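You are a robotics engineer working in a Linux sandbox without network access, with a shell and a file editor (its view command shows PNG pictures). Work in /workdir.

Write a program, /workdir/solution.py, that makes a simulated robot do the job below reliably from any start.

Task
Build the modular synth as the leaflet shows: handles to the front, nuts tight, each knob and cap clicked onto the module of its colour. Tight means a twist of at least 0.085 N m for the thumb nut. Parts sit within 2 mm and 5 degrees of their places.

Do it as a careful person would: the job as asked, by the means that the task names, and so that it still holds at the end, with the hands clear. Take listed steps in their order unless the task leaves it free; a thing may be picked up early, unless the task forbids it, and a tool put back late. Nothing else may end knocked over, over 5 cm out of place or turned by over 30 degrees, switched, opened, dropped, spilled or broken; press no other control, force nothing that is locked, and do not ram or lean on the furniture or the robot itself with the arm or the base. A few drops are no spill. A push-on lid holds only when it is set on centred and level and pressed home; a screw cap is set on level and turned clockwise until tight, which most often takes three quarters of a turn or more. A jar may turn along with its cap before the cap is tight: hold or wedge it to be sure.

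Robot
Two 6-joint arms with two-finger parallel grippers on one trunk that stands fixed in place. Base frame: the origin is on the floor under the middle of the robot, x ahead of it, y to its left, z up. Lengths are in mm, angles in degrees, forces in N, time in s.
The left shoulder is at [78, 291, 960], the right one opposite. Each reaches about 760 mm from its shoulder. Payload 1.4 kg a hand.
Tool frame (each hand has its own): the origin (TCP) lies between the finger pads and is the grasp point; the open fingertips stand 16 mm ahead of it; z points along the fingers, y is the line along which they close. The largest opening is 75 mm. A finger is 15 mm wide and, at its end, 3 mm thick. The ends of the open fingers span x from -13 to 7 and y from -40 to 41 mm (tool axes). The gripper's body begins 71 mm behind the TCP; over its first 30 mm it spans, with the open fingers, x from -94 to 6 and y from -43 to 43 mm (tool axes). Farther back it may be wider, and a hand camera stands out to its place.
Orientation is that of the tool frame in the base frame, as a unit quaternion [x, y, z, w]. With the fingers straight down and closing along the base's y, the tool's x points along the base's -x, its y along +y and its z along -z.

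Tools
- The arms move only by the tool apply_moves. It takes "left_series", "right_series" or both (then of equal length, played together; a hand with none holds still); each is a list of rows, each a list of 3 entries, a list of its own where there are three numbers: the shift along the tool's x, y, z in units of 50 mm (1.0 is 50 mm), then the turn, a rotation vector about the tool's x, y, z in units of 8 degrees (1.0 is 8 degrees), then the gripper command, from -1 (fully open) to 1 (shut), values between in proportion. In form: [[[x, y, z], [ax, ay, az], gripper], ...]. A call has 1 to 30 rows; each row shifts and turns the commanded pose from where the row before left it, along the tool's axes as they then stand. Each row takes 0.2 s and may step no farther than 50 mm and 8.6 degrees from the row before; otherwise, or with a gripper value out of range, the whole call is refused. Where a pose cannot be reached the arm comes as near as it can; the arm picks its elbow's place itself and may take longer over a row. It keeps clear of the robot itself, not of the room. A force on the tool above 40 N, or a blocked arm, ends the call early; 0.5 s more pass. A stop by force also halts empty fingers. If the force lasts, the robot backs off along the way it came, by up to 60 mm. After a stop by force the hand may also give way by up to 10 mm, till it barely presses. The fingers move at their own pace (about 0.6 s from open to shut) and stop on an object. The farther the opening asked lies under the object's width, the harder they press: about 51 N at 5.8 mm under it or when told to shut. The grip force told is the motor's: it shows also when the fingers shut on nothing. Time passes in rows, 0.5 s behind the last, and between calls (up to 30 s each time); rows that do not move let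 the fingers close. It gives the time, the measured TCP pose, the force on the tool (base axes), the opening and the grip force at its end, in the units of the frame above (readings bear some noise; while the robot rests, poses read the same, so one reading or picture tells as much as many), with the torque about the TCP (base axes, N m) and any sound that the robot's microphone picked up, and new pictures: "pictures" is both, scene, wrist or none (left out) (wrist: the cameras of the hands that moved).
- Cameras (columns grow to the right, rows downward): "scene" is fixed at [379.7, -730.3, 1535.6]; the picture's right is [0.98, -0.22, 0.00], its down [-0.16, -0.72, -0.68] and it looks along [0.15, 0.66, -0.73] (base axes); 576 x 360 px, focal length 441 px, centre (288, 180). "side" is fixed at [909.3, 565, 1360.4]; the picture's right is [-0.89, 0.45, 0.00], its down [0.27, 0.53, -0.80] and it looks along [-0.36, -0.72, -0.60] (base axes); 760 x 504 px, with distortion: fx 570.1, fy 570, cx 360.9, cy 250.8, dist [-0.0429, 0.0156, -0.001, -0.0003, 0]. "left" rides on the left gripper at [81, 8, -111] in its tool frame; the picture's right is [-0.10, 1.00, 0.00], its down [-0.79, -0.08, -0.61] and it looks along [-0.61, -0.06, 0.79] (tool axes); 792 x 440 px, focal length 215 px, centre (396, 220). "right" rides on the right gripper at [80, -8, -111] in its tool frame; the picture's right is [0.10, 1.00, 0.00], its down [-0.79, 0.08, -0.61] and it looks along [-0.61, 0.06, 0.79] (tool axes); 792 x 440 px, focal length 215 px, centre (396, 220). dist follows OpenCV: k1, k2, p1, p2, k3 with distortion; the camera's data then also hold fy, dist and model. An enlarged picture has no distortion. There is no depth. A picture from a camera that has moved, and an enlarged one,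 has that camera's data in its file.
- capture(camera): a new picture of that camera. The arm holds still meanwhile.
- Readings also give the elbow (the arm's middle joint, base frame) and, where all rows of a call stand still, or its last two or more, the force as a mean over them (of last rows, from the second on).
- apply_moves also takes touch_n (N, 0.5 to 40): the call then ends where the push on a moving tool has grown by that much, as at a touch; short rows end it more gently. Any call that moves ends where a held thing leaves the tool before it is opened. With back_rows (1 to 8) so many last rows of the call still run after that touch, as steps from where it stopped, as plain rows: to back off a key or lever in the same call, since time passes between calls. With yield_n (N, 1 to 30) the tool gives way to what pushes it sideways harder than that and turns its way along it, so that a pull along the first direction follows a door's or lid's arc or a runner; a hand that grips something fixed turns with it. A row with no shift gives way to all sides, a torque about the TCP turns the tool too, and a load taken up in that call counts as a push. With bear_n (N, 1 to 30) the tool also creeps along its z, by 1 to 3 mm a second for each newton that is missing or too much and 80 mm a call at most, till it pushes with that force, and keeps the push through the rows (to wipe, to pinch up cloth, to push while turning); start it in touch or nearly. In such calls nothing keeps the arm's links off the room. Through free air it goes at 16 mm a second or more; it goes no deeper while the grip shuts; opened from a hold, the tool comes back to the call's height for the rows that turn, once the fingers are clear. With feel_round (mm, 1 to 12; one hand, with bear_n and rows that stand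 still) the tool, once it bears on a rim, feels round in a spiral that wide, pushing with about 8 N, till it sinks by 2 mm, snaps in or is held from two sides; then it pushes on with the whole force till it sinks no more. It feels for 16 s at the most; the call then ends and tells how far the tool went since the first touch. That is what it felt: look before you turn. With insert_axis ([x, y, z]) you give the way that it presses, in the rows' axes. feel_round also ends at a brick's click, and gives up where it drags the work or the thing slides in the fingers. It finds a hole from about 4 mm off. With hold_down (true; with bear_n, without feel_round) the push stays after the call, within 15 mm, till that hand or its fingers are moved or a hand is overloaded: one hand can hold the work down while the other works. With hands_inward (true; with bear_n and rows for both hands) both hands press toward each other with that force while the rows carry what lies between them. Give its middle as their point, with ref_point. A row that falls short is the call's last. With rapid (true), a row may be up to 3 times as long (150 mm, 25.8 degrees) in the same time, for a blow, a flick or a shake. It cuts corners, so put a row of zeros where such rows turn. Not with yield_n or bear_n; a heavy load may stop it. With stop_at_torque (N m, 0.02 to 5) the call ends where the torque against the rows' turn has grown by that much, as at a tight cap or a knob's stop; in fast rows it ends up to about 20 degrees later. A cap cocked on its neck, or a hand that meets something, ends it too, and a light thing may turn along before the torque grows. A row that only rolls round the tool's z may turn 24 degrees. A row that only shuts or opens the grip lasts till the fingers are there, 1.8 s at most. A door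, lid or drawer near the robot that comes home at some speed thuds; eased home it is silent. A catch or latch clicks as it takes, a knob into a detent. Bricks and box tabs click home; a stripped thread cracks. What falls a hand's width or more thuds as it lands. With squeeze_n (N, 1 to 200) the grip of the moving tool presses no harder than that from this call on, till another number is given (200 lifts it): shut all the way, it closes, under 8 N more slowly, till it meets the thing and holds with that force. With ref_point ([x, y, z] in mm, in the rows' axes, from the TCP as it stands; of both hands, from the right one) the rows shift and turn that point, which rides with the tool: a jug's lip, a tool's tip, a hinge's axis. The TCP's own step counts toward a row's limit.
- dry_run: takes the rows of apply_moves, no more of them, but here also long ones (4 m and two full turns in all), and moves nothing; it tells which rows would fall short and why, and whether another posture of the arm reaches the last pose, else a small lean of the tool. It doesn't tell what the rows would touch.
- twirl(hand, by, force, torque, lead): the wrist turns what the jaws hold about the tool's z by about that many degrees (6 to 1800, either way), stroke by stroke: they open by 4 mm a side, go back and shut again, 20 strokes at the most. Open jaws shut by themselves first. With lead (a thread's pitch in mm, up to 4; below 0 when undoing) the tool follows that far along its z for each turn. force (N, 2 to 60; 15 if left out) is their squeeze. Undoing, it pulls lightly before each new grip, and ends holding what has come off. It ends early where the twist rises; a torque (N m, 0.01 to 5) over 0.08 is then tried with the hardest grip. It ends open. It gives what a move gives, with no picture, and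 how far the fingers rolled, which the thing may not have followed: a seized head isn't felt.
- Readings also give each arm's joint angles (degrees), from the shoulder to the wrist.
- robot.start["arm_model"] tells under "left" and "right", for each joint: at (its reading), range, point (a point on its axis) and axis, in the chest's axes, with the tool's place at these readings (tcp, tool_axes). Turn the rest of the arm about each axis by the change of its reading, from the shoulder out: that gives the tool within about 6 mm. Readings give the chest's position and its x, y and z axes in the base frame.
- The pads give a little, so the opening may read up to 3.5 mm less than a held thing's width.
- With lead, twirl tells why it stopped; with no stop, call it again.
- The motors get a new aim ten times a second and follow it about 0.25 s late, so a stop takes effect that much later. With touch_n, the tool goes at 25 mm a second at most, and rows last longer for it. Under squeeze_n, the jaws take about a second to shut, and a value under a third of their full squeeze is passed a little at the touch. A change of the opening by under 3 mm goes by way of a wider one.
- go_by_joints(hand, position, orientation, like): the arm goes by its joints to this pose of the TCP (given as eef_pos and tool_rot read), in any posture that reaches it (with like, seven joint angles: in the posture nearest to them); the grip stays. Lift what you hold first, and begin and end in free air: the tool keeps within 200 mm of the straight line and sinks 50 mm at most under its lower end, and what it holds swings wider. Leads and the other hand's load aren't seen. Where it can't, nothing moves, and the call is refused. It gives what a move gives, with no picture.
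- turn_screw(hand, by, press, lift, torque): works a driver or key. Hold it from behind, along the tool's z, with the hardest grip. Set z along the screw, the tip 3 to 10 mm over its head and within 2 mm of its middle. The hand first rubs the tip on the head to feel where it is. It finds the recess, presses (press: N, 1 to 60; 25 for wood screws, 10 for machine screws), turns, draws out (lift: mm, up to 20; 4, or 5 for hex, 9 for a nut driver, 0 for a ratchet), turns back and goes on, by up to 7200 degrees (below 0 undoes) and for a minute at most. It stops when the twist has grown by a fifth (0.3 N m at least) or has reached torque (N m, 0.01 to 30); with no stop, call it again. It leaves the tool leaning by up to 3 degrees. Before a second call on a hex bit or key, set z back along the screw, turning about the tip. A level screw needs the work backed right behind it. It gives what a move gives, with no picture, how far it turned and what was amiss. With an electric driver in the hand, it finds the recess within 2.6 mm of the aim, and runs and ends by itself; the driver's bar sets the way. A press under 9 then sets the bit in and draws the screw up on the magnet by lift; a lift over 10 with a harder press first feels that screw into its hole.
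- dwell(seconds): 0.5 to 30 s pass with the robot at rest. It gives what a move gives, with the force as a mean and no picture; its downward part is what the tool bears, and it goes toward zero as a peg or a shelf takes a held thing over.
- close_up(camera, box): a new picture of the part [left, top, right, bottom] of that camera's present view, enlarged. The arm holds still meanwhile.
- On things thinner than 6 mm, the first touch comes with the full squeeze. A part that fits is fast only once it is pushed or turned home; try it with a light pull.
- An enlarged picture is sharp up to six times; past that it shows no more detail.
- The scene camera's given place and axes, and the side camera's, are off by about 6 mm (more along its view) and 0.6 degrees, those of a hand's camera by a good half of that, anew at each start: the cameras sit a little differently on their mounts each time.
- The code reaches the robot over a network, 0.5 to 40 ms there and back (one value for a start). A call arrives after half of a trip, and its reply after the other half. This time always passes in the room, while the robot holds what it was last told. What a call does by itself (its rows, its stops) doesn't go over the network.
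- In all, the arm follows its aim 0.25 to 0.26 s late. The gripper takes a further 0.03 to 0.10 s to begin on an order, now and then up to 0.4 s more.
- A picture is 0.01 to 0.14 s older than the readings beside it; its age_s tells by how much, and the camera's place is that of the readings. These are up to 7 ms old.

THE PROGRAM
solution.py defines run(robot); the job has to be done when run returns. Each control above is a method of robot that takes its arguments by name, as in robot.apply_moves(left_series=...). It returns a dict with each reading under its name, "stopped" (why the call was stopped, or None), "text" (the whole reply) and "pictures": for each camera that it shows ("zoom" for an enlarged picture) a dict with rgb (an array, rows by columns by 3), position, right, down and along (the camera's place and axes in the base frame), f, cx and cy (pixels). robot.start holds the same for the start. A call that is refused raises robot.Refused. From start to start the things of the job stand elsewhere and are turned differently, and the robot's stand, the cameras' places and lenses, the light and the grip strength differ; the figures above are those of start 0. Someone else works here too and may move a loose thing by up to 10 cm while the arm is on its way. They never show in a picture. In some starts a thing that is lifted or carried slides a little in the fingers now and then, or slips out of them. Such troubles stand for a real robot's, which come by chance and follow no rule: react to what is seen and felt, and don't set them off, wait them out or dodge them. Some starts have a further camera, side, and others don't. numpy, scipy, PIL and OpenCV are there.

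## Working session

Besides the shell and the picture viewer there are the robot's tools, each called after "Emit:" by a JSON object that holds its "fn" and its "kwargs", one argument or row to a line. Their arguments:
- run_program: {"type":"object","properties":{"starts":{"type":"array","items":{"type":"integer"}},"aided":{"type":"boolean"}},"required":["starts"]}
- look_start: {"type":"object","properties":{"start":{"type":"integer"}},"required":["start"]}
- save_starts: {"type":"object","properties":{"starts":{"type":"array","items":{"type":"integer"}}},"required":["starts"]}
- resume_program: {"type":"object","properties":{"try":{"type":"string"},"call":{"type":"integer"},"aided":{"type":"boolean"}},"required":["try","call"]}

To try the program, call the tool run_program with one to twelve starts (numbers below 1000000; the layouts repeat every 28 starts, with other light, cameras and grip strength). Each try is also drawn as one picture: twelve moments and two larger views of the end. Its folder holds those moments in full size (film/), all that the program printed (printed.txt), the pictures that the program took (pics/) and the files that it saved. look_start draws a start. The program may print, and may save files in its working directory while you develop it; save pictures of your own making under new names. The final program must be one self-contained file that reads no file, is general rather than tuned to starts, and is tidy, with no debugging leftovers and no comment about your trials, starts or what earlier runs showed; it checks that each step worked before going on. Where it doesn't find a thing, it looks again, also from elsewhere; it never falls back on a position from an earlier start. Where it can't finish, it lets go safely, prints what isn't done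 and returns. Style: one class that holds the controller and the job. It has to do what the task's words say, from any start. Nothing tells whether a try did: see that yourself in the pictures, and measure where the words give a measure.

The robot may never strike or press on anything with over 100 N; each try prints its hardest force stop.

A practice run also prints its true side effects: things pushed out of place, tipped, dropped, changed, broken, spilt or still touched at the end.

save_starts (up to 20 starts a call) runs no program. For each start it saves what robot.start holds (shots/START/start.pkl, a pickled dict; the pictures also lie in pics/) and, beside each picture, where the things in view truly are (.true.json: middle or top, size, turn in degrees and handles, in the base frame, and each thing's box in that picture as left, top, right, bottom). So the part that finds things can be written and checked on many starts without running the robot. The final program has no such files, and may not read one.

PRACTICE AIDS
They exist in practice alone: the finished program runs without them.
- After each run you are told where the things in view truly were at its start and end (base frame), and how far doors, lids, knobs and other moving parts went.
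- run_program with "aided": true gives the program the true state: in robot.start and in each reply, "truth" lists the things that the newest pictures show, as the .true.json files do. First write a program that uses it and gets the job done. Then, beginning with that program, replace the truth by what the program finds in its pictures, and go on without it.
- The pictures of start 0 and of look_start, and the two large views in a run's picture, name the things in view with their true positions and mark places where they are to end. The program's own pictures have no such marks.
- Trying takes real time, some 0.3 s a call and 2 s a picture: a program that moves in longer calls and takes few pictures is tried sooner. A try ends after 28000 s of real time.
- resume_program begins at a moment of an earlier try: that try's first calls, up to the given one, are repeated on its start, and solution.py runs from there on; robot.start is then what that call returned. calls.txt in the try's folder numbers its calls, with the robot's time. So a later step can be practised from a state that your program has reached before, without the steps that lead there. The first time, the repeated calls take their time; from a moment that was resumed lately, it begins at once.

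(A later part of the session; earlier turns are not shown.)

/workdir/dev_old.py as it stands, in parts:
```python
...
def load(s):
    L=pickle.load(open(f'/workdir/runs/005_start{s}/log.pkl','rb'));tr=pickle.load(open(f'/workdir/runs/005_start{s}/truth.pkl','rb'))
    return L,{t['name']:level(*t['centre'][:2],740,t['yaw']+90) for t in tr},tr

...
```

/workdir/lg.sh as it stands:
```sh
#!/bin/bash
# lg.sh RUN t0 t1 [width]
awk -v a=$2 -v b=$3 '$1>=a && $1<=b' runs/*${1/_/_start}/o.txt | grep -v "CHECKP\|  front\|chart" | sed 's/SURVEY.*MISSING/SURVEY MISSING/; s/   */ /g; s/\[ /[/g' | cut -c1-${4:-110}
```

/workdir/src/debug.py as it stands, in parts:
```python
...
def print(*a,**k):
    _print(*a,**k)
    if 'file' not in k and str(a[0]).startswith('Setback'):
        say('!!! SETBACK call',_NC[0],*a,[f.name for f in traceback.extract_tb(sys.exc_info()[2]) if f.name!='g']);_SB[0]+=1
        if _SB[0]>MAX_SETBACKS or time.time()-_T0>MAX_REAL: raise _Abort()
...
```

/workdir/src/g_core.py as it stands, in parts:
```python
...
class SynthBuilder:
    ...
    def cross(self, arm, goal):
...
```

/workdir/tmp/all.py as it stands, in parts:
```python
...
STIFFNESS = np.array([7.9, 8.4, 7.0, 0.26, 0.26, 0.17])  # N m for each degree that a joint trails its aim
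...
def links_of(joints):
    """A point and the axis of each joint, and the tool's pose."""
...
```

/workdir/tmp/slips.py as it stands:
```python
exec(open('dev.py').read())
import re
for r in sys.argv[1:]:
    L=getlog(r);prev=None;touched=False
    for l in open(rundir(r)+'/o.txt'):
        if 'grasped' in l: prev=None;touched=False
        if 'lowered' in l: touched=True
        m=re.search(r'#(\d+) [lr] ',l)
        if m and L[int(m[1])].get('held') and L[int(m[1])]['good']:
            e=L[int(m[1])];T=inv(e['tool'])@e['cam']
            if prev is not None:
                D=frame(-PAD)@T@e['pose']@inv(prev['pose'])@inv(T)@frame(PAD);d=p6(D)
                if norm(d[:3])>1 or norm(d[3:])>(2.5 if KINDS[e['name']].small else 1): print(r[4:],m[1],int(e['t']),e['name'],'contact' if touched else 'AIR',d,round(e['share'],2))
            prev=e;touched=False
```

View /workdir/tmp/a.png

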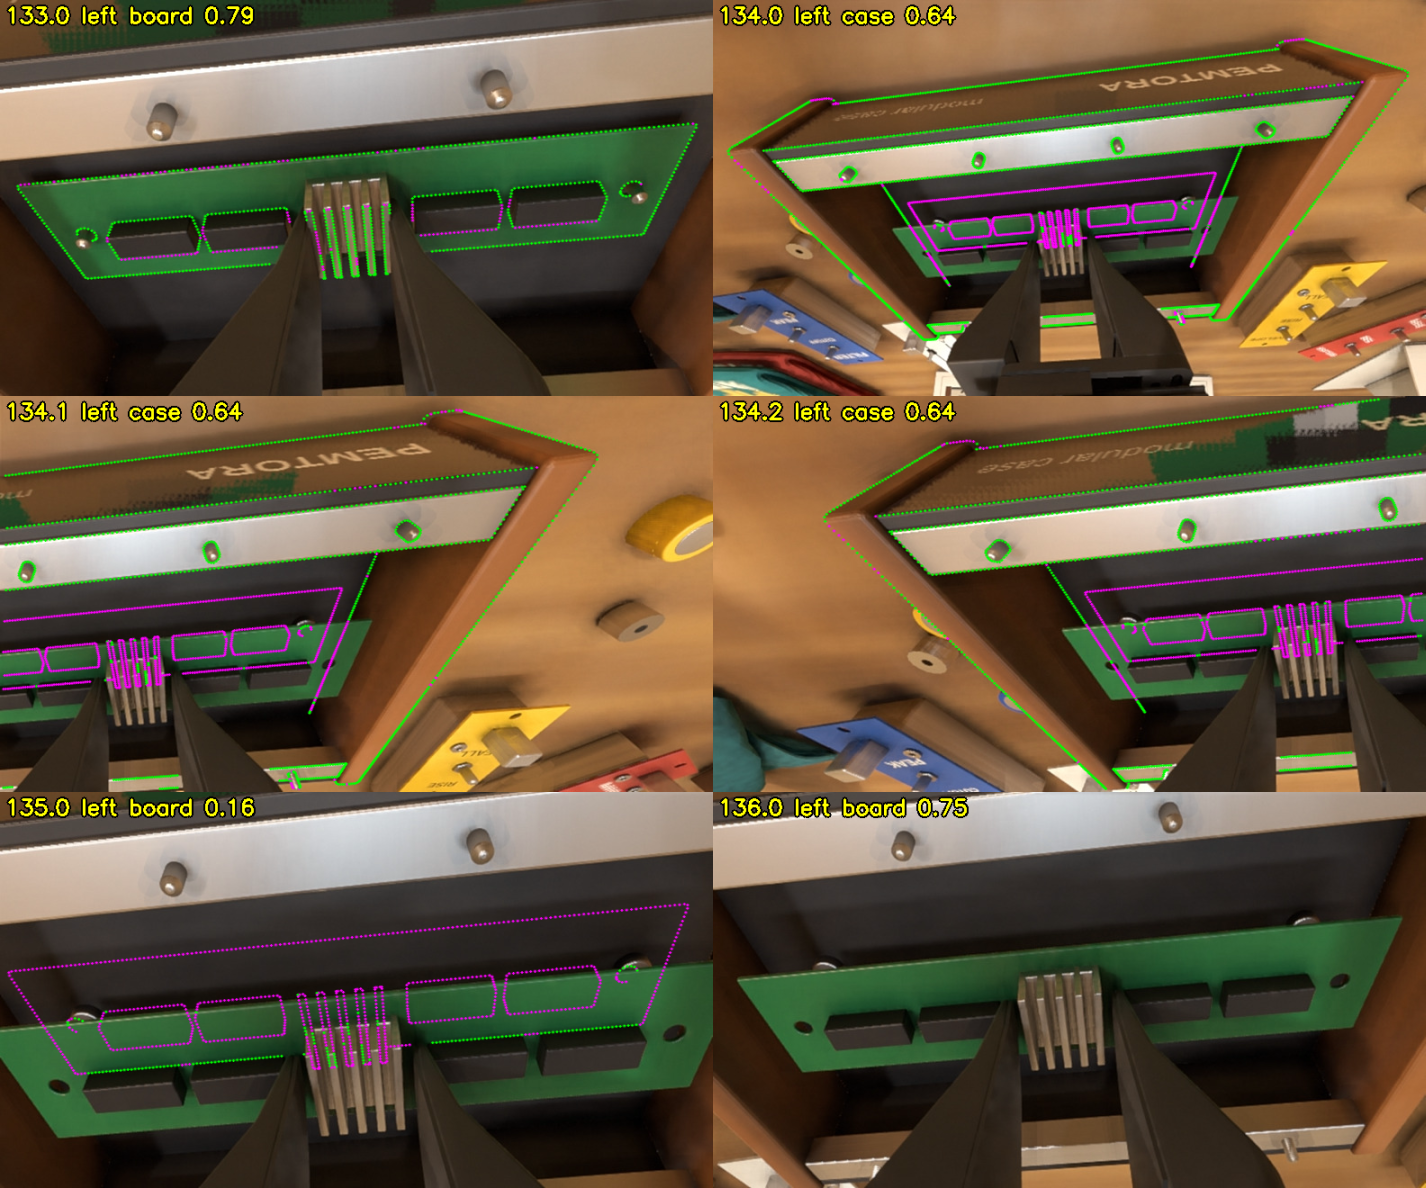

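```bash
cd /workdir && ./lg.sh 024_35 748 785 170; ./lg.sh 024_35 1038 1051 170; echo; ./lg.sh 024_34 773 796 170; ./lg.sh 024_34 1438 1466 170; ./lg.sh 024_39 1148 1171 170 | head -20; python - <<'E'
import pickle,numpy as np
np.set_printoptions(precision=1,suppress=True,linewidth=200)
C=pickle.load(open('runs/024_start34/calls.pkl','rb'))
for c in C:
    if 192<c['t']<202 or 224<c['t']<232 or 254<c['t']<266 or 1448<c['t']<1460: print(round(c['t'],1),c['hand'][0],c['tool'][:3,3],c['w'],c['width'])
C=pickle.load(open('runs/024_start35/calls.pkl','rb'))
for c in C:
    if 177<c['t']<190 or 760<c['t']<768: print(round(c['t'],1),c['hand'][0],c['tool'][:3,3],c['w'],c['width'])
E
```

```text
748 #405 l case sh 0.81 n 3112 sur 2.0 d [1. -0.5 0.1 0.2 0.2 0.5]
748 #406 l nut sh 0.90 n 160 sur 1.7 d [0.2 -0.4 0.7 0. -0.2 -0. ]
748 misfit [0.2 1. ]
748 misfit [0.2 1. ]
748 === MOUNT nut [61.25 -76.3 ]
748 PLAN nut [419. 410.] 0.2 left [418. 409. 760.] h15 l16 rest None
748 PLAN nut [318. 219.] 0.2 left [317. 219. 760.] h-30 l16 rest None
748 PLAN nut [412. -125.] 0.2 right [411. -126. 760.] h45 l16 rest None
753 #407 l nut sh 0.92 n 142 sur 1.2 d [1. -2.1 0.6 -0.1 0.1 -0. ]
755 #408 l nut sh 0.98 n 167 sur 1.6 d [-0.9 0.8 -0.4 -0.1 0.1 0. ]
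757 #409 l nut sh 0.98 n 166 sur 1.0 d [-0.7 0.3 0. -0.1 0.2 0. ]
758 #410 l nut sh 0.98 n 167 sur 0.5 d [-0.1 -0.3 0.2 -0.2 0.1 -0. ]
759 #411 l nut sh 0.97 n 165 sur 0.5 d [0. -0.3 0.1 -0.1 0.2 -0. ]
761 #412 l nut sh 0.98 n 175 sur 0.6 d [-0.4 0.3 0.2 -0.1 0.2 -0.1]
762 #413 l nut sh 0.98 n 176 sur 1.1 d [-0.5 0.5 -0.1 -0.1 0.2 -0. ]
764 #414 l nut sh 0.98 n 176 sur 0.2 d [-0.1 -0.1 0.1 0. 0.1 -0.1]
765 #415 l nut sh 0.98 n 175 sur 0.5 d [-0.1 0.3 0.1 -0. 0.2 -0.1]
766 !!! SETBACK call 815 Setback: the fingers didn't close on the nut. ['attempt', 'mount', 'fetch', 'pick', 'grasp', 'insist']
774 #416 wide left
774 #417 l case sh 0.82 n 2114 sur 0.7 d [1.1 1.6 0.9 0.1 -0.3 0.1]
774 SURVEY MISSING [] z 740.4
774 === MOUNT nut [61.25 -76.3 ]
774 PLAN nut [418. 409.] 0.2 left [417. 409. 760.] h15 l16 rest None
774 PLAN nut [318. 219.] 0.2 left [317. 219. 760.] h-30 l16 rest None
774 PLAN nut [412. -125.] 0.2 right [411. -125. 760.] h0 l16 rest None
780 #419 l nut BAD sh 0.58 n 91 sur 5.5 d [13.8 2.9 0.7 0.6 0.1 -0.6]
780 #420 l nut BAD sh 0.48 n 78 sur 2.0 d [4.8 1.8 -1.4 -0.1 1. -0.1]
780 #421 l nut BAD sh 0.52 n 74 sur 2.0 d [7. 2.2 -3.8 0.2 1. -0. ]
780 !!! SETBACK call 827 Setback: the nut is not seen where it was expected. ['attempt', 'mount', 'fetch', 'pick', 'grasp', 'straddle', 'track']
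1038 #622 l case sh 0.86 n 6227 sur 2.3 d [-1.5 0.2 1.1 -0.1 0. 0.6]
1038 #623 l nut sh 0.97 n 174 sur 0.7 d [0.1 -0.1 0.2 -0.2 -0.2 0. ]
1038 misfit [0.2 0.3]
1038 misfit [0.2 0.3]
1038 === MOUNT nut [61.25 25.43]
1038 PLAN nut [412. -125.] 0.9 left [411. -124. 760.] h-30 l20 rest None
1043 #624 l nut sh 0.98 n 173 sur 0.6 d [-1.5 -0.7 0. 0.1 0.1 -0. ]
1045 #625 l nut sh 0.98 n 182 sur 1.3 d [-1. -0.3 -0.1 0.2 0.2 0. ]
1046 #626 l nut sh 0.98 n 182 sur 1.5 d [0.3 -0.3 0.9 0.1 0.1 0. ]
1047 #627 l nut sh 0.98 n 191 sur 1.4 d [-0.5 0.7 -0.5 0.1 0.2 0.1]
1049 grasped nut l [409. -125. 757.] h-30 l20 F [4.6, -5.5, 3.5] Tz 0.05 w 13.6 elb 53.0
1049 in hand [-0.2 -0.4 -2.5 0.1 0.1 0. ]
1050 #628 l nut sh 0.91 n 103 sur 1.4 d [0.2 -0.5 1. 0.4 0.1 -0. ]
1050 !!! SETBACK call 1192 Setback: the nut can't be brought to its place as it is held. ['attempt', 'mount', 'insert', 'best_of', 'insist']
1050 ABORT
1050 END calls 1192 real 1683

773 #285 r case sh 0.79 n 2926 sur 4.4 d [-4.3 -0.5 -0.1 -0. 0.3 1.2]
773 #286 r nut sh 0.92 n 163 sur 1.8 d [0.3 -0.1 0.8 -0.3 -0.2 0.1]
773 misfit [1.2 0.6]
773 misfit [1.2 0.6]
773 === MOUNT nut [61.25 25.43]
773 PLAN nut [540. 305.] 0.2 left [539. 305. 760.] h0 l16 rest None
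773 PLAN nut [411. 341.] 0.2 left [410. 341. 760.] h15 l16 rest None
788 #287 l nut BAD sh 0.00 n 0 sur 0.0 d [0. 0. 0. 0. 0. 0.]
788 #288 l nut BAD sh 0.00 n 0 sur 0.0 d [0. 0. 0. 0. 0. 0.]
788 #289 l nut BAD sh 0.01 n 2 sur 2.5 d [2.5 17.2 0.6 0.1 -0. 0. ]
788 !!! SETBACK call 697 Setback: the nut is not seen where it was expected. ['attempt', 'mount', 'fetch', 'pick', 'grasp', 'straddle', 'track']
795 #290 wide left
795 #291 l nut BAD sh 0.37 n 67 sur 1.0 d [-1.1 -1.8 0.8 0.8 -0.6 -0. ]
795 #292 l nut BAD sh 0.29 n 42 sur 0.3 d [1.8 -11. -0.1 -0.1 0.2 0. ]
795 #293 l nut BAD sh 0.37 n 70 sur 1.2 d [-1.9 -7.3 3.6 0.1 -1.1 -0. ]
795 #294 l nut BAD sh 0.00 n 0 sur 0.0 d [0. 0. 0. 0. 0. 0.]
795 #295 l nut BAD sh 0.33 n 38 sur 0.1 d [0.2 -11.1 -0. 0. -0. -0. ]
795 #296 l nut sh 0.94 n 98 sur 0.2 d [-4.2 2.3 0. -0.1 0.1 0. ]
795 SURVEY MISSING [] z 740.2
795 === MOUNT nut [61.25 25.43]
795 PLAN nut [610. 236.] 1.1 left [608. 236. 760.] h0 l20 rest None
795 PLAN nut [411. 341.] 0.2 left [410. 341. 760.] h15 l16 rest None
1438 === MOUNT yellow knob [-12. 0.]
1438 PLAN yellow knob [476. -125.] 0.0 right [476. -125. 760.] h60 l12 rest None
1450 #454 r yellow knob sh 0.99 n 208 sur 1.2 d [0.6 -1.3 0.6 0.7 -0.4 0.1]
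1452 #455 r yellow knob sh 0.99 n 225 sur 1.0 d [-0.5 -0.1 -0.1 0.6 -0.3 0.2]
1453 #456 r yellow knob sh 0.99 n 223 sur 1.9 d [0.3 0.3 1.1 0.5 -0.2 0.2]
1454 #457 r yellow knob sh 0.99 n 224 sur 4.0 d [-1.9 2.3 -1.3 0.5 -0.1 0.1]
1456 #458 r yellow knob sh 0.99 n 224 sur 0.9 d [0.2 0.6 -0.5 0.5 -0. 0. ]
1457 !!! SETBACK call 1195 Setback: something is in the way to the yellow knob. ['attempt', 'mount', 'fetch', 'pick', 'grasp', 'straddle', 'hover', 'insist']
1464 #459 wide right
1464 #460 r case sh 0.84 n 6443 sur 1.4 d [-0.5 -0.2 0.3 -0.4 -0.3 -0.1]
1464 SURVEY MISSING [] z 740.5
1464 === MOUNT yellow knob [-12. 0.]
1464 PLAN yellow knob [475. -124.] 0.0 right [475. -125. 760.] h75 l12 rest None
1148 === MOUNT red knob [-12. 0.]
1148 PLAN red knob [308. -100.] 0.7 left [307. -98. 762.] h-75 l20 rest None
1163 #389 l red knob sh 0.97 n 188 sur 1.5 d [2.8 -0. 0.7 -0.2 0.1 0. ]
1165 #390 l red knob sh 0.98 n 139 sur 2.7 d [-2. -0. -0.6 -0.3 0.1 0. ]
1166 #391 l red knob sh 0.91 n 139 sur 4.0 d [0.5 -1.4 2.2 -0.4 -0.1 0. ]
1167 #392 l red knob sh 0.97 n 136 sur 0.9 d [-0.5 0.1 0.3 -0.5 0. 0.1]
1168 #393 l red knob sh 0.97 n 133 sur 0.9 d [-0.2 -0.1 0.4 -0.6 0.1 0.1]
1170 #394 l red knob BAD sh 0.79 n 11 sur 1.8 d [-0.3 0.5 -1.1 0. 0.1 0. ]
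1170 #395 l red knob BAD sh 0.82 n 13 sur 0.7 d [-0.4 1.1 -0.5 0. 0.1 0. ]
1170 Traceback (most recent call last):
1170 END calls 1002 real 1693
192.9 l [672.5 292.9 786. ] [ 5.4 -0.5  3.7 -0.1  0.1 -0.1] 13.4
194.2 l [669.8 293.1 795.5] [ 1.6  0.3 -3.5 -0.  -0.  -0. ] 13.4
197.3 l [655.3 269.1 841.4] [-10.4   2.3  -0.2  -0.   -0.1  -0. ] 0.0
198.7 l [655.4 269.1 841.8] [ 3.7 -0.2 -0.6  0.   0.   0. ] 5.7
200.4 l [653.3 269.4 860.7] [-7.7  1.3 -0.8 -0.  -0.1  0. ] 5.7
201.8 l [651.6 269.7 868.4] [-11.9   2.6  -1.3   0.   -0.1   0. ] 27.0
224.3 l [655.1 289.7 786. ] [11.5 -1.  -0.7  0.   0.1 -0. ] 31.8
225.4 l [656.1 289.7 786.4] [-5.1 -0.2 -0.9 -0.  -0.  -0. ] 13.1
226.8 l [654.9 289.8 800.6] [-2.1  1.1 -2.5 -0.   0.  -0. ] 13.1
230.0 l [637.1 256.5 843.4] [-9.5  1.6  0.1 -0.  -0.1 -0. ] 0.0
230.9 l [635.2 256.8 841.6] [ 4.1 -0.9  0.6  0.   0.  -0. ] 6.0
254.8 l [639.2 280.8 786.1] [ 8.7 -1.8  3.8 -0.   0.2  0.1] 13.4
256.1 l [635.2 281.3 797.6] [ 1.7 -0.2 -5.3 -0.  -0.1  0.1] 13.4
262.8 l [388.6 102.4 861.3] [ 1.  -0.9 -0.9  0.   0.1  0.1] 13.4
265.3 l [390.6 102.9 846.4] [-1.1  0.3  1.7  0.1  0.1  0.1] 13.4
1449.9 r [ 478.4 -122.   804. ] [-3.4 -1.2  1.1  0.   0.  -0.1] 36.6
1451.8 r [ 477.7 -124.3  775.5] [ 0.3 -0.6  3.3  0.   0.1 -0. ] 36.6
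1452.8 r [ 475.3 -126.1  774.8] [-1.6 -1.1 -0.6  0.1  0.   0.1] 36.6
1454.3 r [ 474.4 -129.3  764.4] [-3.7 -5.1 10.5  0.5  0.   0.1] 36.6
1455.6 r [ 475.5 -130.8  764.5] [ 3.9 -6.2 13.1  0.8  0.2  0.1] 36.2
1456.9 r [ 475.3 -131.1  764.5] [ 2.4 -6.1 15.2  0.8  0.2  0.1] 36.2
1457.6 r [ 475.8 -131.   765.9] [-5.7 -2.   1.5  0.  -0.   0. ] 36.7
1458.4 r [ 478.7 -131.9  766.8] [ 2.9 -0.7  2.6  0.1  0.1 -0. ] 43.5
177.4 l [403.   58.  770.1] [-0.6  0.   3.8  0.2  0.   0.1] 20.9
178.1 l [403.2  58.1 769.8] [-6.5  2.6  5.7  0.3 -0.1  0.1] 20.9
179.4 l [403.3  57.8 770.7] [-2.1  1.8  3.1  0.1 -0.   0.1] 20.9
180.3 l [403.5  58.  770.8] [ 0.   0.   1.9  0.   0.  -0. ] 27.8
182.1 l [402.7  58.4 788.2] [ 0.3 -1.4 -4.4 -0.  -0.1  0. ] 27.8
183.4 l [402.2  58.7 797.8] [-0.1 -0.6 -3.  -0.  -0.   0. ] 29.1
185.2 l [401.7  58.9 796.2] [ 3.2 -1.7 -1.1  0.  -0.   0. ] 29.1
761.0 l [402.6 402.9 756.6] [-4.9 -0.8  3.7 -0.  -0.1  0.1] 33.1
762.5 l [402.3 403.2 756.1] [-5.6 -2.2  5.5  0.  -0.   0.1] 33.1
763.9 l [402.3 402.9 756.3] [-3.5 -2.   6.7  0.1  0.1  0.1] 33.1
765.3 l [402.2 403.2 756.4] [-0.4 -0.8  7.3  0.   0.1  0. ] 33.1
766.3 l [403.1 405.4 756.2] [ 0.6  0.1  5.5 -0.   0.1  0. ] 0.1
767.0 l [401.6 405.  755.7] [ 2.1  0.9 10.2 -0.1  0.1 -0.1] 0.1
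```

```bash
cd /workdir && python lv.py 024_35 3 0.55 407 408 411 415 416 421; cp tmp/a.png tmp/b.png; python lv.py 024_34 3 0.55 454 457 458 459 130 143; cp tmp/a.png tmp/c.png; python lv.py 024_39 3 0.55 389 390 391 393 394 395; python -c "
import cv2,numpy as np
a=[cv2.imread('tmp/'+k+'.png') for k in 'bca'];cv2.imwrite('tmp/a.png',np.vstack(a))"; python - <<'E'
import pickle,numpy as np
np.set_printoptions(precision=1,suppress=True,linewidth=200)
C=pickle.load(open('runs/024_start35/calls.pkl','rb'))
for c in C:
    if 750<c['t']<768: print(round(c['t'],1),c['hand'][0],c['tool'][:3,3],c['w'],c['width'],c['q'],c['aim']-c['q'])
C=pickle.load(open('runs/024_start39/calls.pkl','rb'))
for c in C:
    if 1160<c['t']: print(round(c['t'],1),c['hand'][0],c['tool'][:3,3],c['w'],c['width'],c['q'],c['aim']-c['q'])
E
```

```text
753.2 l [398.8 405.3 801.6] [ 4.8  1.9 -1.9  0.   0.1  0.1] 33.4 [ 16.8  22.9 119.6  20.6   3.9  -0.6] [-0.2  2.8 -4.6  0.7 -1.5 -3.7]
755.2 l [404.9 404.2 776.4] [-4.3 -1.   1.6  0.   0.1  0.1] 33.4 [ 16.5  27.4 120.   15.5   3.2  -0.9] [-0.3  2.6 -4.3  1.1 -1.2 -3.5]
756.6 l [403.  402.6 774.9] [-4.7 -1.2  1.2  0.1 -0.1  0.1] 33.4 [ 16.5  27.6 120.2  15.5   2.9  -1.3] [ 0.   2.4 -4.3  2.3 -1.  -3.3]
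758.0 l [402.6 403.5 773.4] [-4.4 -1.8  0.4  0.1 -0.   0.1] 33.4 [ 16.9  28.1 119.9  15.8   2.2  -2. ] [-0.2  1.9 -3.9  2.  -0.3 -2.7]
759.4 l [402.2 403.3 772.2] [-4.2 -1.4  0.6 -0.  -0.1  0. ] 33.4 [ 16.8  28.5 119.4  16.4   2.3  -2.4] [-0.4  1.4 -3.5  1.5  0.1 -2.3]
761.0 l [402.6 402.9 756.6] [-4.9 -0.8  3.7 -0.  -0.1  0.1] 33.1 [ 16.6  31.3 119.6  13.7   2.4  -2.6] [-0.3  1.1 -2.9 -0.5  0.3 -2. ]
762.5 l [402.3 403.2 756.1] [-5.6 -2.2  5.5  0.  -0.   0.1] 33.1 [ 16.6  31.7 119.   14.5   2.6  -2.8] [-0.2  0.7 -2.3 -0.6  0.2 -1.9]
763.9 l [402.3 402.9 756.3] [-3.5 -2.   6.7  0.1  0.1  0.1] 33.1 [ 16.6  31.5 119.4  14.    2.4  -3. ] [ 0.1  0.9 -2.7 -0.7 -0.1 -1.8]
765.3 l [402.2 403.2 756.4] [-0.4 -0.8  7.3  0.   0.1  0. ] 33.1 [ 16.7  31.5 119.2  14.3   2.3  -3. ] [ 0.1  0.8 -2.5 -1.   0.  -1.8]
766.3 l [403.1 405.4 756.2] [ 0.6  0.1  5.5 -0.   0.1  0. ] 0.1 [ 16.9  31.5 119.3  13.7   2.6  -3.4] [-0.   0.8 -2.6 -0.5 -0.2 -1.4]
767.0 l [401.6 405.  755.7] [ 2.1  0.9 10.2 -0.1  0.1 -0.1] 0.1 [ 16.9  30.6 121.3  11.4   2.6  -3.1] [ 0.   0.9 -1.9  2.3 -0.1 -0.2]
1163.0 l [ 312.6 -102.5  804.2] [0.2 0.  1.6 0.  0.  0. ] 37.4 [-57.6  47.9  76.4  33.6  -2.  -12.8] [-0.2 -0.7  2.1 -0.9 -1.7 -2.8]
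1164.9 l [ 313.7 -101.7  780. ] [ 0.3 -0.9  1.   0.1  0.   0. ] 37.4 [-57.4  50.6  77.3  30.3  -2.3 -13.6] [ 0.1 -0.6  2.1 -1.4 -1.7 -2.8]
1166.1 l [ 312.3 -101.3  779.7] [ 3.9 -5.7 -1.3  0.1  0.   0.1] 37.4 [-57.5  49.9  78.8  29.   -2.7 -13.7] [-0.3 -0.8  1.2 -0.5 -1.2 -2.5]
1167.2 l [ 310.6 -100.4  779.9] [ 2.9 -4.5 -2.3 -0.  -0.   0. ] 37.4 [-57.5  49.9  78.4  29.9  -3.1 -14.4] [-0.4 -0.6  0.9  0.2 -0.8 -1.8]
1168.3 l [308.6 -99.7 779.9] [ 3.1 -6.5 -1.4  0.  -0.   0.1] 37.4 [-57.6  49.6  79.   29.7  -3.5 -14.6] [-0.3 -0.4  0.6 -0.3 -0.5 -1.5]
1169.8 l [ 307.2 -100.1  763.1] [-3.8  5.4  1.6  0.   0.   0. ] 37.4 [-57.8  51.1  80.5  26.5  -3.3 -14.9] [-0.1  0.4 -0.1 -0.1 -0.6 -1.2]
```

View /workdir/tmp/a.png

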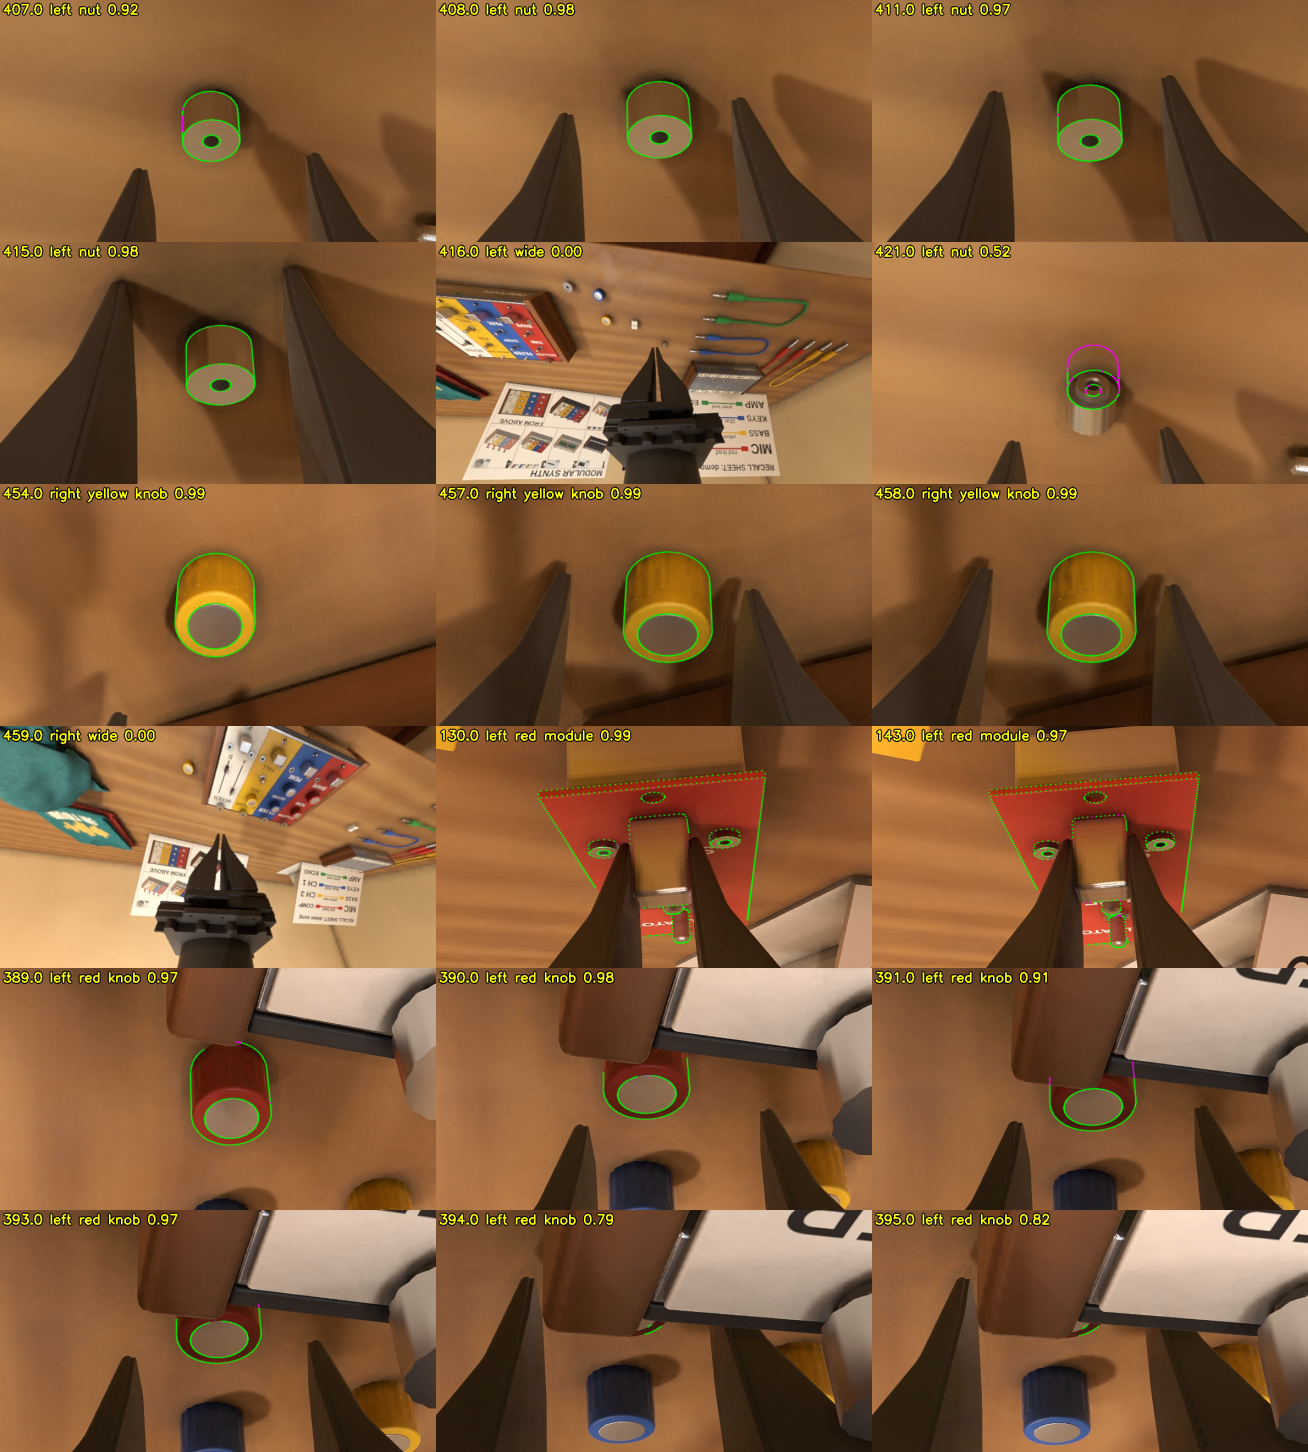

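```bash
cd /workdir && cat src/e_arm.py src/f_maps.py; grep -h STOPPED runs/024_start3*/o.txt | sed 's/[0-9.]\+/N/g' | sort | uniq -c; python tmp/slips.py 022_* 2>/dev/null | tail -5; ls runs | tail -12
```

```text
# ---------------------------------------------------------------- the arm and the hand

SIDE = dict(left=1, right=-1)
ARM_FOOT = np.array([60.0, 300.0, 0.0])
SHOULDER, UPPER_ARM, FOREARM, FOREARM_KINK, WRIST_LINK = 20.0, 264.0, 252.24, 13.76, 74.0
WRIST = np.array([-44.0, 0.0, -166.3])
FINGERS_DOWN = rot((0, 180, 0))
LOWEST_JOINTS = np.array([-140, -80, 24, -80, -75, -112])
HIGHEST_JOINTS = np.array([140, 112, 165, 83, 75, 112])
STIFFNESS = np.array([7.9, 8.4, 7.0, 0.26, 0.26, 0.17])  # N m for each degree that a joint trails its aim
PLAY = np.array([0.12, 0, 0, 0, 0.05, 0.03])  # between a motor and its link
DEAD_BAND = np.array([0.07, 0.3, 0.27, 0.7, 0.5, 0.6]) + PLAY  # by which friction keeps a link behind its aim
WOBBLE = np.array([0.9, 0.9, 0.9, 0.22, 0.22, 0.22])  # the tool's error that no joint offset explains
TOUCH = 4.5  # the least upward force that friction doesn't explain

FINGER = np.array([[6.9, 0, 13.7], [7.2, 2.75, 14.3], [-1, 1.8, 16], [-3.3, 0, 13.7],
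                   [9.3, 0.25, -6.7], [7.5, 7.65, -13.7], [-14.6, 3.1, -8.2], [-11.9, 0, 5.1],
                   [5.5, 1.3, -45.1], [7.5, 20.65, -44.8], [-40, 6, -45], [-43.6, 0, -41.8],
                   [6, 2, -72], [6, 30, -72], [-80, 30, -72], [-80, 2, -72]])
FINGERS = {side: shape_of([convex(FINGER[k:k + 8] * [1, side, 1], "dark" if k < 8 else None) for k in (0, 4, 8)])
           for side in (1, -1)}
PALM = shape_of([box(-94, 7, -45, 45, -105, -70), box(-82, -6, -38, 38, -270, -105)])
CAMERA_HOUSING = box(66, 98, -26, 26, -135, -100)
SPARE = 18  # by how much the fingers open wider than what they are to take


def finger_solids(opening):
    return [solid for side, finger in FINGERS.items() for solid in moved(finger.solids, level(y=side * opening / 2))]


def hand_cloud(opening):
    return cloud_of([*finger_solids(opening), *PALM.solids, CAMERA_HOUSING], 5)


def joints_of(poses, straightest=FOREARM_KINK):
    """Swing, shoulder, elbow, pitch, yaw and roll for tool poses; the tool falls short where the elbow is straightest."""
    wrist = poses[..., :3, 3] + poses[..., :3, :3] @ WRIST
    swing = np.arctan2(wrist[..., 1], wrist[..., 0])
    rest = Rotation.from_rotvec(-swing[..., None] * UP).as_matrix() @ poses[..., :3, :3] @ FINGERS_DOWN
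    pitch = np.arctan2(rest[..., 0, 2], rest[..., 2, 2])
    yaw = -np.arcsin(np.clip(rest[..., 1, 2], -1, 1))
    roll = np.arctan2(rest[..., 1, 0], rest[..., 1, 1])
    out = np.hypot(wrist[..., 0], wrist[..., 1]) - SHOULDER + WRIST_LINK * np.sin(pitch)
    high = wrist[..., 2] + WRIST_LINK * np.cos(pitch)
    bend = np.arccos(np.clip((out ** 2 + high ** 2 - UPPER_ARM ** 2 - FOREARM ** 2) / (2 * UPPER_ARM * FOREARM), -1, 1))
    bend = np.maximum(bend, np.radians(straightest - FOREARM_KINK))
    shoulder = np.arctan2(out, high) - np.arctan2(FOREARM * np.sin(bend), UPPER_ARM + FOREARM * np.cos(bend))
    elbow = bend + np.radians(FOREARM_KINK)
    return np.degrees(np.stack([swing, shoulder, elbow, np.pi + pitch - shoulder - elbow, yaw, roll], -1))


def links_of(joints):
    """A point and the axis of each joint, and the tool's pose."""
    steps = (((0, 0, 0), 2), ((SHOULDER, 0, 0), 1), ((0, 0, UPPER_ARM), 1), ((0, 0, FOREARM), 1),
             ((0, 0, -WRIST_LINK), 0), ((0, 0, 0), 2))
    pose, points, axes = np.eye(4), [], []
    for (offset, axis), angle in zip(steps, joints + np.array([0, 0, -FOREARM_KINK, FOREARM_KINK - 180, 0, 0])):
        pose = pose @ frame(offset, rot(angle * np.eye(3)[axis]))
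        points.append(pose[:3, 3])
        axes.append(pose[:3, axis])
    return np.array(points), np.array(axes), pose @ frame(axes=FINGERS_DOWN) @ frame(-WRIST)


def rows_for(start, end, rapid):
    """In how many rows the joints may go from start to end; a nearly straight arm sags if it's bent fast."""
    step = gap(links_of(end)[2], links_of(start)[2])
    stretch = np.ptp(1 / np.sin(np.radians(np.maximum([start[2], end[2]], 20) - FOREARM_KINK) / 2))
    return int(max(norm(step[:3]) / 45, norm(step[3:]) / (20 if rapid else 8.2), stretch / 0.25)) + 1


def lead_to_press(joints):
    """How far the motors' aims must lead the joints for each newton that the tool is to press down with."""
    points, axes, tool = links_of(joints)
    return np.cross(axes, tool[:3, 3] - points) @ -UP / 1000 / STIFFNESS


# ---------------------------------------------------------------- maps of the table

CELL = 2.0
CORNER = np.array([100.0, -640.0])
GRID = np.stack(np.meshgrid(CORNER[0] + CELL * np.arange(390), CORNER[1] + CELL * np.arange(640), 0.0,
                            indexing="ij"), -1)[:, :, 0]
LAYERS = (0, 15, 30, 50, 75, 110, 160)
TRUNK = np.where(GRID[..., 0] < 180, 250.0, 0.0).astype(np.float32)  # the room that the robot itself takes


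def disc(radius):
    steps = CELL * np.arange(-int(radius / CELL), int(radius / CELL) + 1)
    return (np.hypot(steps, steps[:, None]) <= radius).astype(np.uint8)


def grown(chart, radius):
    return cv2.dilate(chart.astype(np.float32), disc(radius)).astype(chart.dtype)


def without_specks(chart, radius):
    return cv2.morphologyEx(chart.astype(np.float32), cv2.MORPH_OPEN, disc(radius)).astype(chart.dtype)


def fill(chart, points, value):
    """Sets the cells under the convex hull of some points."""
    hull = cv2.convexHull(np.round((points[:, 1::-1] - CORNER[::-1]) / CELL * 16).astype(np.int32))
    return cv2.fillConvexPoly(chart, hull, value, shift=4)


def footprint(points):
    return fill(np.zeros(GRID.shape[:2], np.uint8), points, 1) > 0


def chart_at(chart, points):
    cells = np.clip(np.rint((points[..., :2] - CORNER) / CELL), 0, np.array(chart.shape) - 1).astype(np.int32)
    return chart[cells[..., 0], cells[..., 1]]


def headroom(terrain, poses, cloud):
    """For each pose, the least height of a cloud of points over a chart of heights."""
    parts = (carry(part, cloud) for part in np.array_split(poses, len(poses) // 200 + 1))
    return np.concatenate([(points[..., 2] - chart_at(terrain, points)).min(-1) for points in parts])


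def tinted(shades, tint):
    """Where shades, the logarithms of colours less those of the table's wood, show a tint."""
    red, green, blue = np.moveaxis(shades, -1, 0)
    redness, yellowness = red - green, green - blue
    return {"wood": (abs(redness) < 0.11) & (abs(yellowness + 0.06) < 0.2) & (abs(green + 0.25) < 0.6),
            "red": (redness > 0.35) & (red > -0.9),
            "yellow": (yellowness > 0.3) & (redness < 0.15),
            "blue": (yellowness < -0.6) & (redness < -0.35),
            "green": (redness < -0.5) & (yellowness > -0.3),
            "white": (blue > 0.5) & (red > -0.05) & (redness > -0.4),
            "metal": (abs(redness + 0.15) < 0.25) & (abs(yellowness + 0.25) < 0.37),
            "dark": (red < -0.5) & (abs(redness + 0.12) < 0.42)}[tint]


def peaks_of(chart, least, count):
    """The rows and columns of the highest points of a chart that stand apart."""
    chart, peaks = chart.copy(), []
    while chart.max() > least and len(peaks) < count:
        peaks.append(np.unravel_index(chart.argmax(), chart.shape))
        chart[norm(GRID - GRID[peaks[-1]], axis=2) < 22] = least
    return peaks


def patches_in(mask, length, breadth):
    """Poses on the table at which a mask is likely to hold a rectangle of this size."""
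    reach = int(np.hypot(length, breadth) / 2 / CELL) + 8
    offsets = CELL * np.stack(np.mgrid[-reach:reach + 1, -reach:reach + 1], -1)
    yaws, scores = range(-90, 90, 5), []
    for yaw in yaws:
        beyond = (abs(offsets @ level(yaw=yaw)[:2, :2]) - [length / 2, breadth / 2]).max(-1)
        core, rim = beyond < 0, abs(beyond - 7) < 5
        scores.append(cv2.filter2D(mask.astype(np.float32), -1, core / core.sum() - rim / rim.sum()))
    turns = np.argmax(scores, 0)
    return [level(*GRID[peak], yaws[turns[peak]]) for peak in peaks_of(np.max(scores, 0), 0.4, 3)]


def behind_edge(woodiness):
    """The cells behind the table's front edge: the line that has the most wood behind it and the least in front."""
    lines = []
    for slope in np.arange(-0.25, 0.25, 0.01):
        depth = GRID[..., 0] - slope * GRID[..., 1]
        sums = np.histogram(depth, 150, (180, 480), weights=woodiness)[0].cumsum()
        scores = sums[16:] - 2 * sums[8:-8] + sums[:-16]
        lines.append((scores.max(), slope, 198 + 2 * scores.argmax()))
    _, slope, edge = max(lines)
    return GRID[..., 0] - slope * GRID[..., 1] > edge


def spots_in(shades, free):
    """Places where something of a small part's size stands out from a view from above."""
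    around = cv2.medianBlur(np.clip(128 + 50 * shades, 0, 255).astype(np.uint8), 27) / 50 - 128 / 50
    red, green, blue = np.moveaxis(shades - around, -1, 0)
    contrast = np.sqrt(green ** 2 + 9 * (red - green) ** 2 + 9 * (green - blue) ** 2)
    contrast = without_specks(cv2.GaussianBlur(np.minimum(contrast, 0.8), (0, 0), 0.7), 5)
    blobs = cv2.GaussianBlur(contrast, (0, 0), 2) - cv2.GaussianBlur(contrast, (0, 0), 8)
    return [GRID[peak] for peak in peaks_of(blobs * free, 0.12, 25)]


      2 N STOPPED stopped in row N (left hand): the held thing left the tool; the commanded pose is now the measured one
     13 N STOPPED stopped in row N (left hand): the torque grew by the amount asked; the commanded pose is now the measured one
      8 N STOPPED stopped in row N (right hand): the torque grew by the amount asked; the commanded pose is now the measured one
* 191 368 white module contact [-1.6  0.   0.7 -0.2 -0.   0.1] 0.77
021_start28
021_start30
021_start39
022_start28
022_start3
022_start30
023_start29
023_start32
023_start33
024_start34
024_start35
024_start39
```

```bash
cd /workdir && python tmp/slips.py 021_28 021_30 021_39 022_28 022_3 022_30 023_29 023_32 023_33 024_34 024_35 024_39 2>&1 | grep -v contact | tail -20; cat > tmp/lead.py <<'E'
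exec(open('dev.py').read())
import sys
np.set_printoptions(precision=1,suppress=True,linewidth=200)
def lead_est(q,w):
    P,A,T=links_of(q)
    return -(np.cross(A,T[:3,3]-P)@w[:3]/1000+A@w[3:])/STIFFNESS
C=pickle.load(open('runs/024_start35/calls.pkl','rb'))
for c in C:
    if 722<c['t']<768: print(round(c['t'],1),c['hand'][0],c['width'],c['aim']-c['q'],lead_est(c['q'],c['w']))
for r in ('024_start34','024_start35','024_start39'):
    C=pickle.load(open(f'runs/{r}/calls.pkl','rb'))
    D=np.array([np.r_[c['t'],c['aim']-c['q'],lead_est(c['q'],c['w'])] for c in C])
    E=D[:,1:7]-D[:,7:]
    with np.printoptions(precision=2):
        early=D[:,0]<350
        print(r,'early err sd',E[early].std(0),'mean',E[early].mean(0),'diff sd',np.diff(E[early],axis=0).std(0)/1.41,'corr',np.array([np.corrcoef(D[early,1+k],D[early,7+k])[0,1] for k in range(6)]))
        print('  late p99',np.percentile(abs(E[~early]),[50,90,99],axis=0))
E
python tmp/lead.py
```

```text
28 141 256 blue module AIR [ 0.4 -0.   0.  -0.2  4.1 -0. ] 0.84
30 126 163 board AIR [ 1.7  0.1  7.8 -1.8  2.   0.3] 0.83
30 172 312 yellow module AIR [ -1.9  -0.   -3.4  -0.  -17.4   0.1] 0.95
30 206 404 yellow module AIR [-0.2 -0.  -1.6  0.7 18.7 -0.5] 0.88
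29 180 303 yellow module AIR [-0.4 -0.1  0.2  0.  -4.4 -0.2] 0.9
29 229 434 white module AIR [ 0.1  0.  -0.2  0.1 -1.3  0.2] 0.71
32 117 185 board AIR [ 0.4  0.  -0.2  0.  -1.   0.1] 0.85
32 299 813 cap AIR [ 1.2 -0.  -1.6 -0.   0.2  0.1] 0.98
33 113 169 board AIR [ 0.9 -0.   4.7  0.4  1.2 -0.6] 0.83
33 334 1037 cap AIR [ 1.3 -0.2 -1.8 -0.1 -0.2 -0.4] 0.98
34 493 1556 cap AIR [ 1.3  0.2 -1.7  0.7  0.1  0.5] 0.98
39 170 258 blue module AIR [ 0.6  0.1 -0.2  0.3  4.9 -0.4] 0.93
724.0 l 25.6 [ 0.1  0.2 -0.4  1.2  0.8  2.9] [ 0.  -0.1 -0.3 -6.1  0.1  2. ]
728.2 l 13.9 [-0.2 -0.   0.   0.7 -1.1 -1.8] [ 0.  -0.1 -0.3 -5.7 -0.2 -1.6]
731.1 l 25.9 [ 0.   0.1 -0.   1.   1.   3.2] [ 0.  -0.  -0.3 -5.5  0.4  1.5]
735.3 l 13.4 [0. 0. 0. 0. 0. 0.] [-0.  -0.   0.   0.9 -0.4  1.3]
738.0 l 26.1 [ 0.2  0.2 -0.2  0.5  0.9  0.5] [ 0.  -0.  -0.1 -1.1  0.2  0.7]
740.9 l 13.7 [0. 0. 0. 0. 0. 0.] [-0.1 -0.1 -0.3 -5.5 -0.7  1.7]
742.0 l 26.6 [ 0.2  0.3 -0.2 -0.1  0.5 -3.6] [-0.   0.1  0.   0.1 -0.4  0.1]
743.9 l 26.6 [ 0.   0.1 -0.1 -0.5  0.  -3.7] [-0.1 -0.  -0.1 -2.5 -0.8  1. ]
744.6 l 33.4 [ 0.   0.  -0.1 -0.6  0.  -4.2] [ 0.  -0.  -0.1 -3.5  0.2  1.3]
746.4 l 33.4 [ 0.1 -0.  -0.7 -0.   0.  -3.9] [-0.  -0.1 -0.1 -0.  -0.2  0.3]
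747.7 l 53.2 [ 0.1 -0.1 -0.2 -0.4 -0.  -3.9] [-0.  -0.1  0.   2.  -0.3 -0.5]
753.2 l 33.4 [-0.2  2.8 -4.6  0.7 -1.5 -3.7] [-0.   0.   0.2  4.2 -0.3 -0.3]
755.2 l 33.4 [-0.3  2.6 -4.3  1.1 -1.2 -3.5] [-0.  -0.  -0.2 -4.1 -0.5 -0.2]
756.6 l 33.4 [ 0.   2.4 -4.3  2.3 -1.  -3.3] [-0.  -0.  -0.2 -4.1 -0.4 -0.2]
758.0 l 33.4 [-0.2  1.9 -3.9  2.  -0.3 -2.7] [ 0.  -0.1 -0.3 -4.2 -0.1 -0.3]
759.4 l 33.4 [-0.4  1.4 -3.5  1.5  0.1 -2.3] [-0.  -0.1 -0.2 -3.9  0.2 -0.4]
761.0 l 33.1 [-0.3  1.1 -2.9 -0.5  0.3 -2. ] [-0.   0.  -0.2 -4.2 -0.5 -0.4]
762.5 l 33.1 [-0.2  0.7 -2.3 -0.6  0.2 -1.9] [ 0.   0.1 -0.2 -5.1 -0.1 -0.6]
763.9 l 33.1 [ 0.1  0.9 -2.7 -0.7 -0.1 -1.8] [ 0.   0.2 -0.1 -3.4 -0.2 -0.8]
765.3 l 33.1 [ 0.1  0.8 -2.5 -1.   0.  -1.8] [ 0.   0.3  0.1 -0.5 -0.2 -0.2]
766.3 l 0.1 [-0.   0.8 -2.6 -0.5 -0.2 -1.4] [ 0.   0.2  0.2  0.5 -0.2 -0. ]
767.0 l 0.1 [ 0.   0.9 -1.9  2.3 -0.1 -0.2] [ 0.   0.4  0.4  2.7 -0.1  0.7]
024_start34 early err sd [0.15 0.33 0.51 4.7  0.59 0.71] mean [ 0.05 -0.    0.05  0.64  0.04  0.01] diff sd [0.12 0.29 0.47 5.23 0.59 0.77] corr [ 0.29  0.47 -0.08  0.07  0.36  0.43]
  late p99 [[ 0.11  0.35  0.33  4.94  0.51  0.57]
 [ 0.28  0.92  1.06  9.81  1.75  2.27]
 [ 1.17  4.4   5.01 11.13  3.42 12.  ]]
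024_start35 early err sd [0.17 0.25 0.26 2.72 0.6  0.45] mean [0.02 0.02 0.02 0.69 0.07 0.06] diff sd [0.14 0.21 0.23 3.   0.54 0.39] corr [0.47 0.34 0.27 0.44 0.24 0.72]
  late p99 [[ 0.1   0.21  0.28  3.29  0.42  0.53]
 [ 0.24  0.63  0.89  8.75  1.14  1.82]
 [ 0.37  2.14  3.83 10.21  2.01  3.9 ]]
024_start39 early err sd [0.15 0.3  0.43 3.05 0.53 0.62] mean [ 0.01  0.   -0.01  0.43  0.06  0.07] diff sd [0.11 0.26 0.42 3.   0.46 0.6 ] corr [0.29 0.47 0.21 0.16 0.33 0.49]
  late p99 [[ 0.17  0.25  0.39  4.32  0.43  1.  ]
 [ 0.34  0.68  0.89  8.33  1.08  3.29]
 [ 0.79  2.77  2.51 10.41  1.65  4.29]]
```

```bash
cd /workdir && for r in 34 35 39; do grep -hE "STROKES|stroke .* T |STOPPED.*torque" runs/024_start$r/o.txt | sed 's/the torque.*//; s/ case.*//; s/STOPPED stopped in//' | tr '\n' ' ' | sed 's/[0-9]* STROKES/\n/g'; echo; done
```

```text
 left 11 [505. 100. 817.] h59 l12 571  row 12 (left hand):  574 stroke -0.18 T  h-85 l11 w 13.9 z 1.2 578  row 4 (left hand):  579 stroke -0.26 T  h42 l11 w 13.8 z 0.6 
 right 11 [504. -53. 818.] h105 l20 757  row 14 (right hand):  760 stroke -0.1 T  h-43 l19 w 13.1 z 1.2 764  row 4 (right hand):  766 stroke -0.2 T  h86 l20 w 13.1 z 0.6 
 left 9 [505.  50. 818.] h29 l20 990  row 7 (left hand):  992 stroke -0.18 T  h-22 l19 w 13.4 z 0.9 996  row 5 (left hand):  997 stroke -0.19 T  h16 l19 w 13.2 z 0.7 
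 left 8 [505.   1. 818.] h15 l28 1209  row 5 (left hand):  1211 stroke -0.11 T  h-6 l27 w 14.1 z 0.7 1225  row 11 (left hand):  1230 stroke -0.16 T  h-109 l27 w 13.1 z 0.7 1234  row 4 (left hand):  1235 stroke -0.1 T  h10 l27 w 13.7 z 0.7 

 left 11 [466. 134. 818.] h60 l12 735  row 11 (left hand):  738 stroke -0.17 T  h-70 l12 w 13.4 z 1.2 741  row 4 (left hand):  742 stroke -0.03 T  h54 l12 w 13.7 z 0.8 
 left 10 [464. -19. 818.] h30 l20 1021  row 11 (left hand):  1024 stroke -0.18 T  h-90 l19 w 13.6 z 1.1 1030  row 4 (left hand):  1031 stroke -0.12 T  h26 l19 w 13.8 z 0.7 

 right 11 [475. -44. 821.] h103 l12 522  row 4 (right hand):  523 stroke -0.15 T  h91 l11 w 13.8 z 1.1 528  row 6 (right hand):  529 stroke -0.16 T  h69 l12 w 13.2 z 0.8 
 right 11 [321. -36. 820.] h118 l-8 721  row 6 (right hand):  723 stroke -0.15 T  h66 l-9 w 13.4 z 1.3 729  row 4 (right hand):  730 stroke -0.21 T  h103 l-8 w 13.6 z 0.6 
 right 11 [426. -42. 821.] h104 l12 909  row 9 (right hand):  912 stroke -0.16 T  h2 l11 w 13.6 z 1.0 916  row 4 (right hand):  917 stroke -0.2 T  h84 l12 w 13.2 z 0.3 
 left 11 [374. -41. 821.] h29 l12 1092  row 4 (left hand):  1094 stroke -0.14 T  h0 l11 w 14.1 z 1.9 1098  row 4 (left hand):  1099 stroke -0.23 T  h12 l11 w 13.4 z 1.2 
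```

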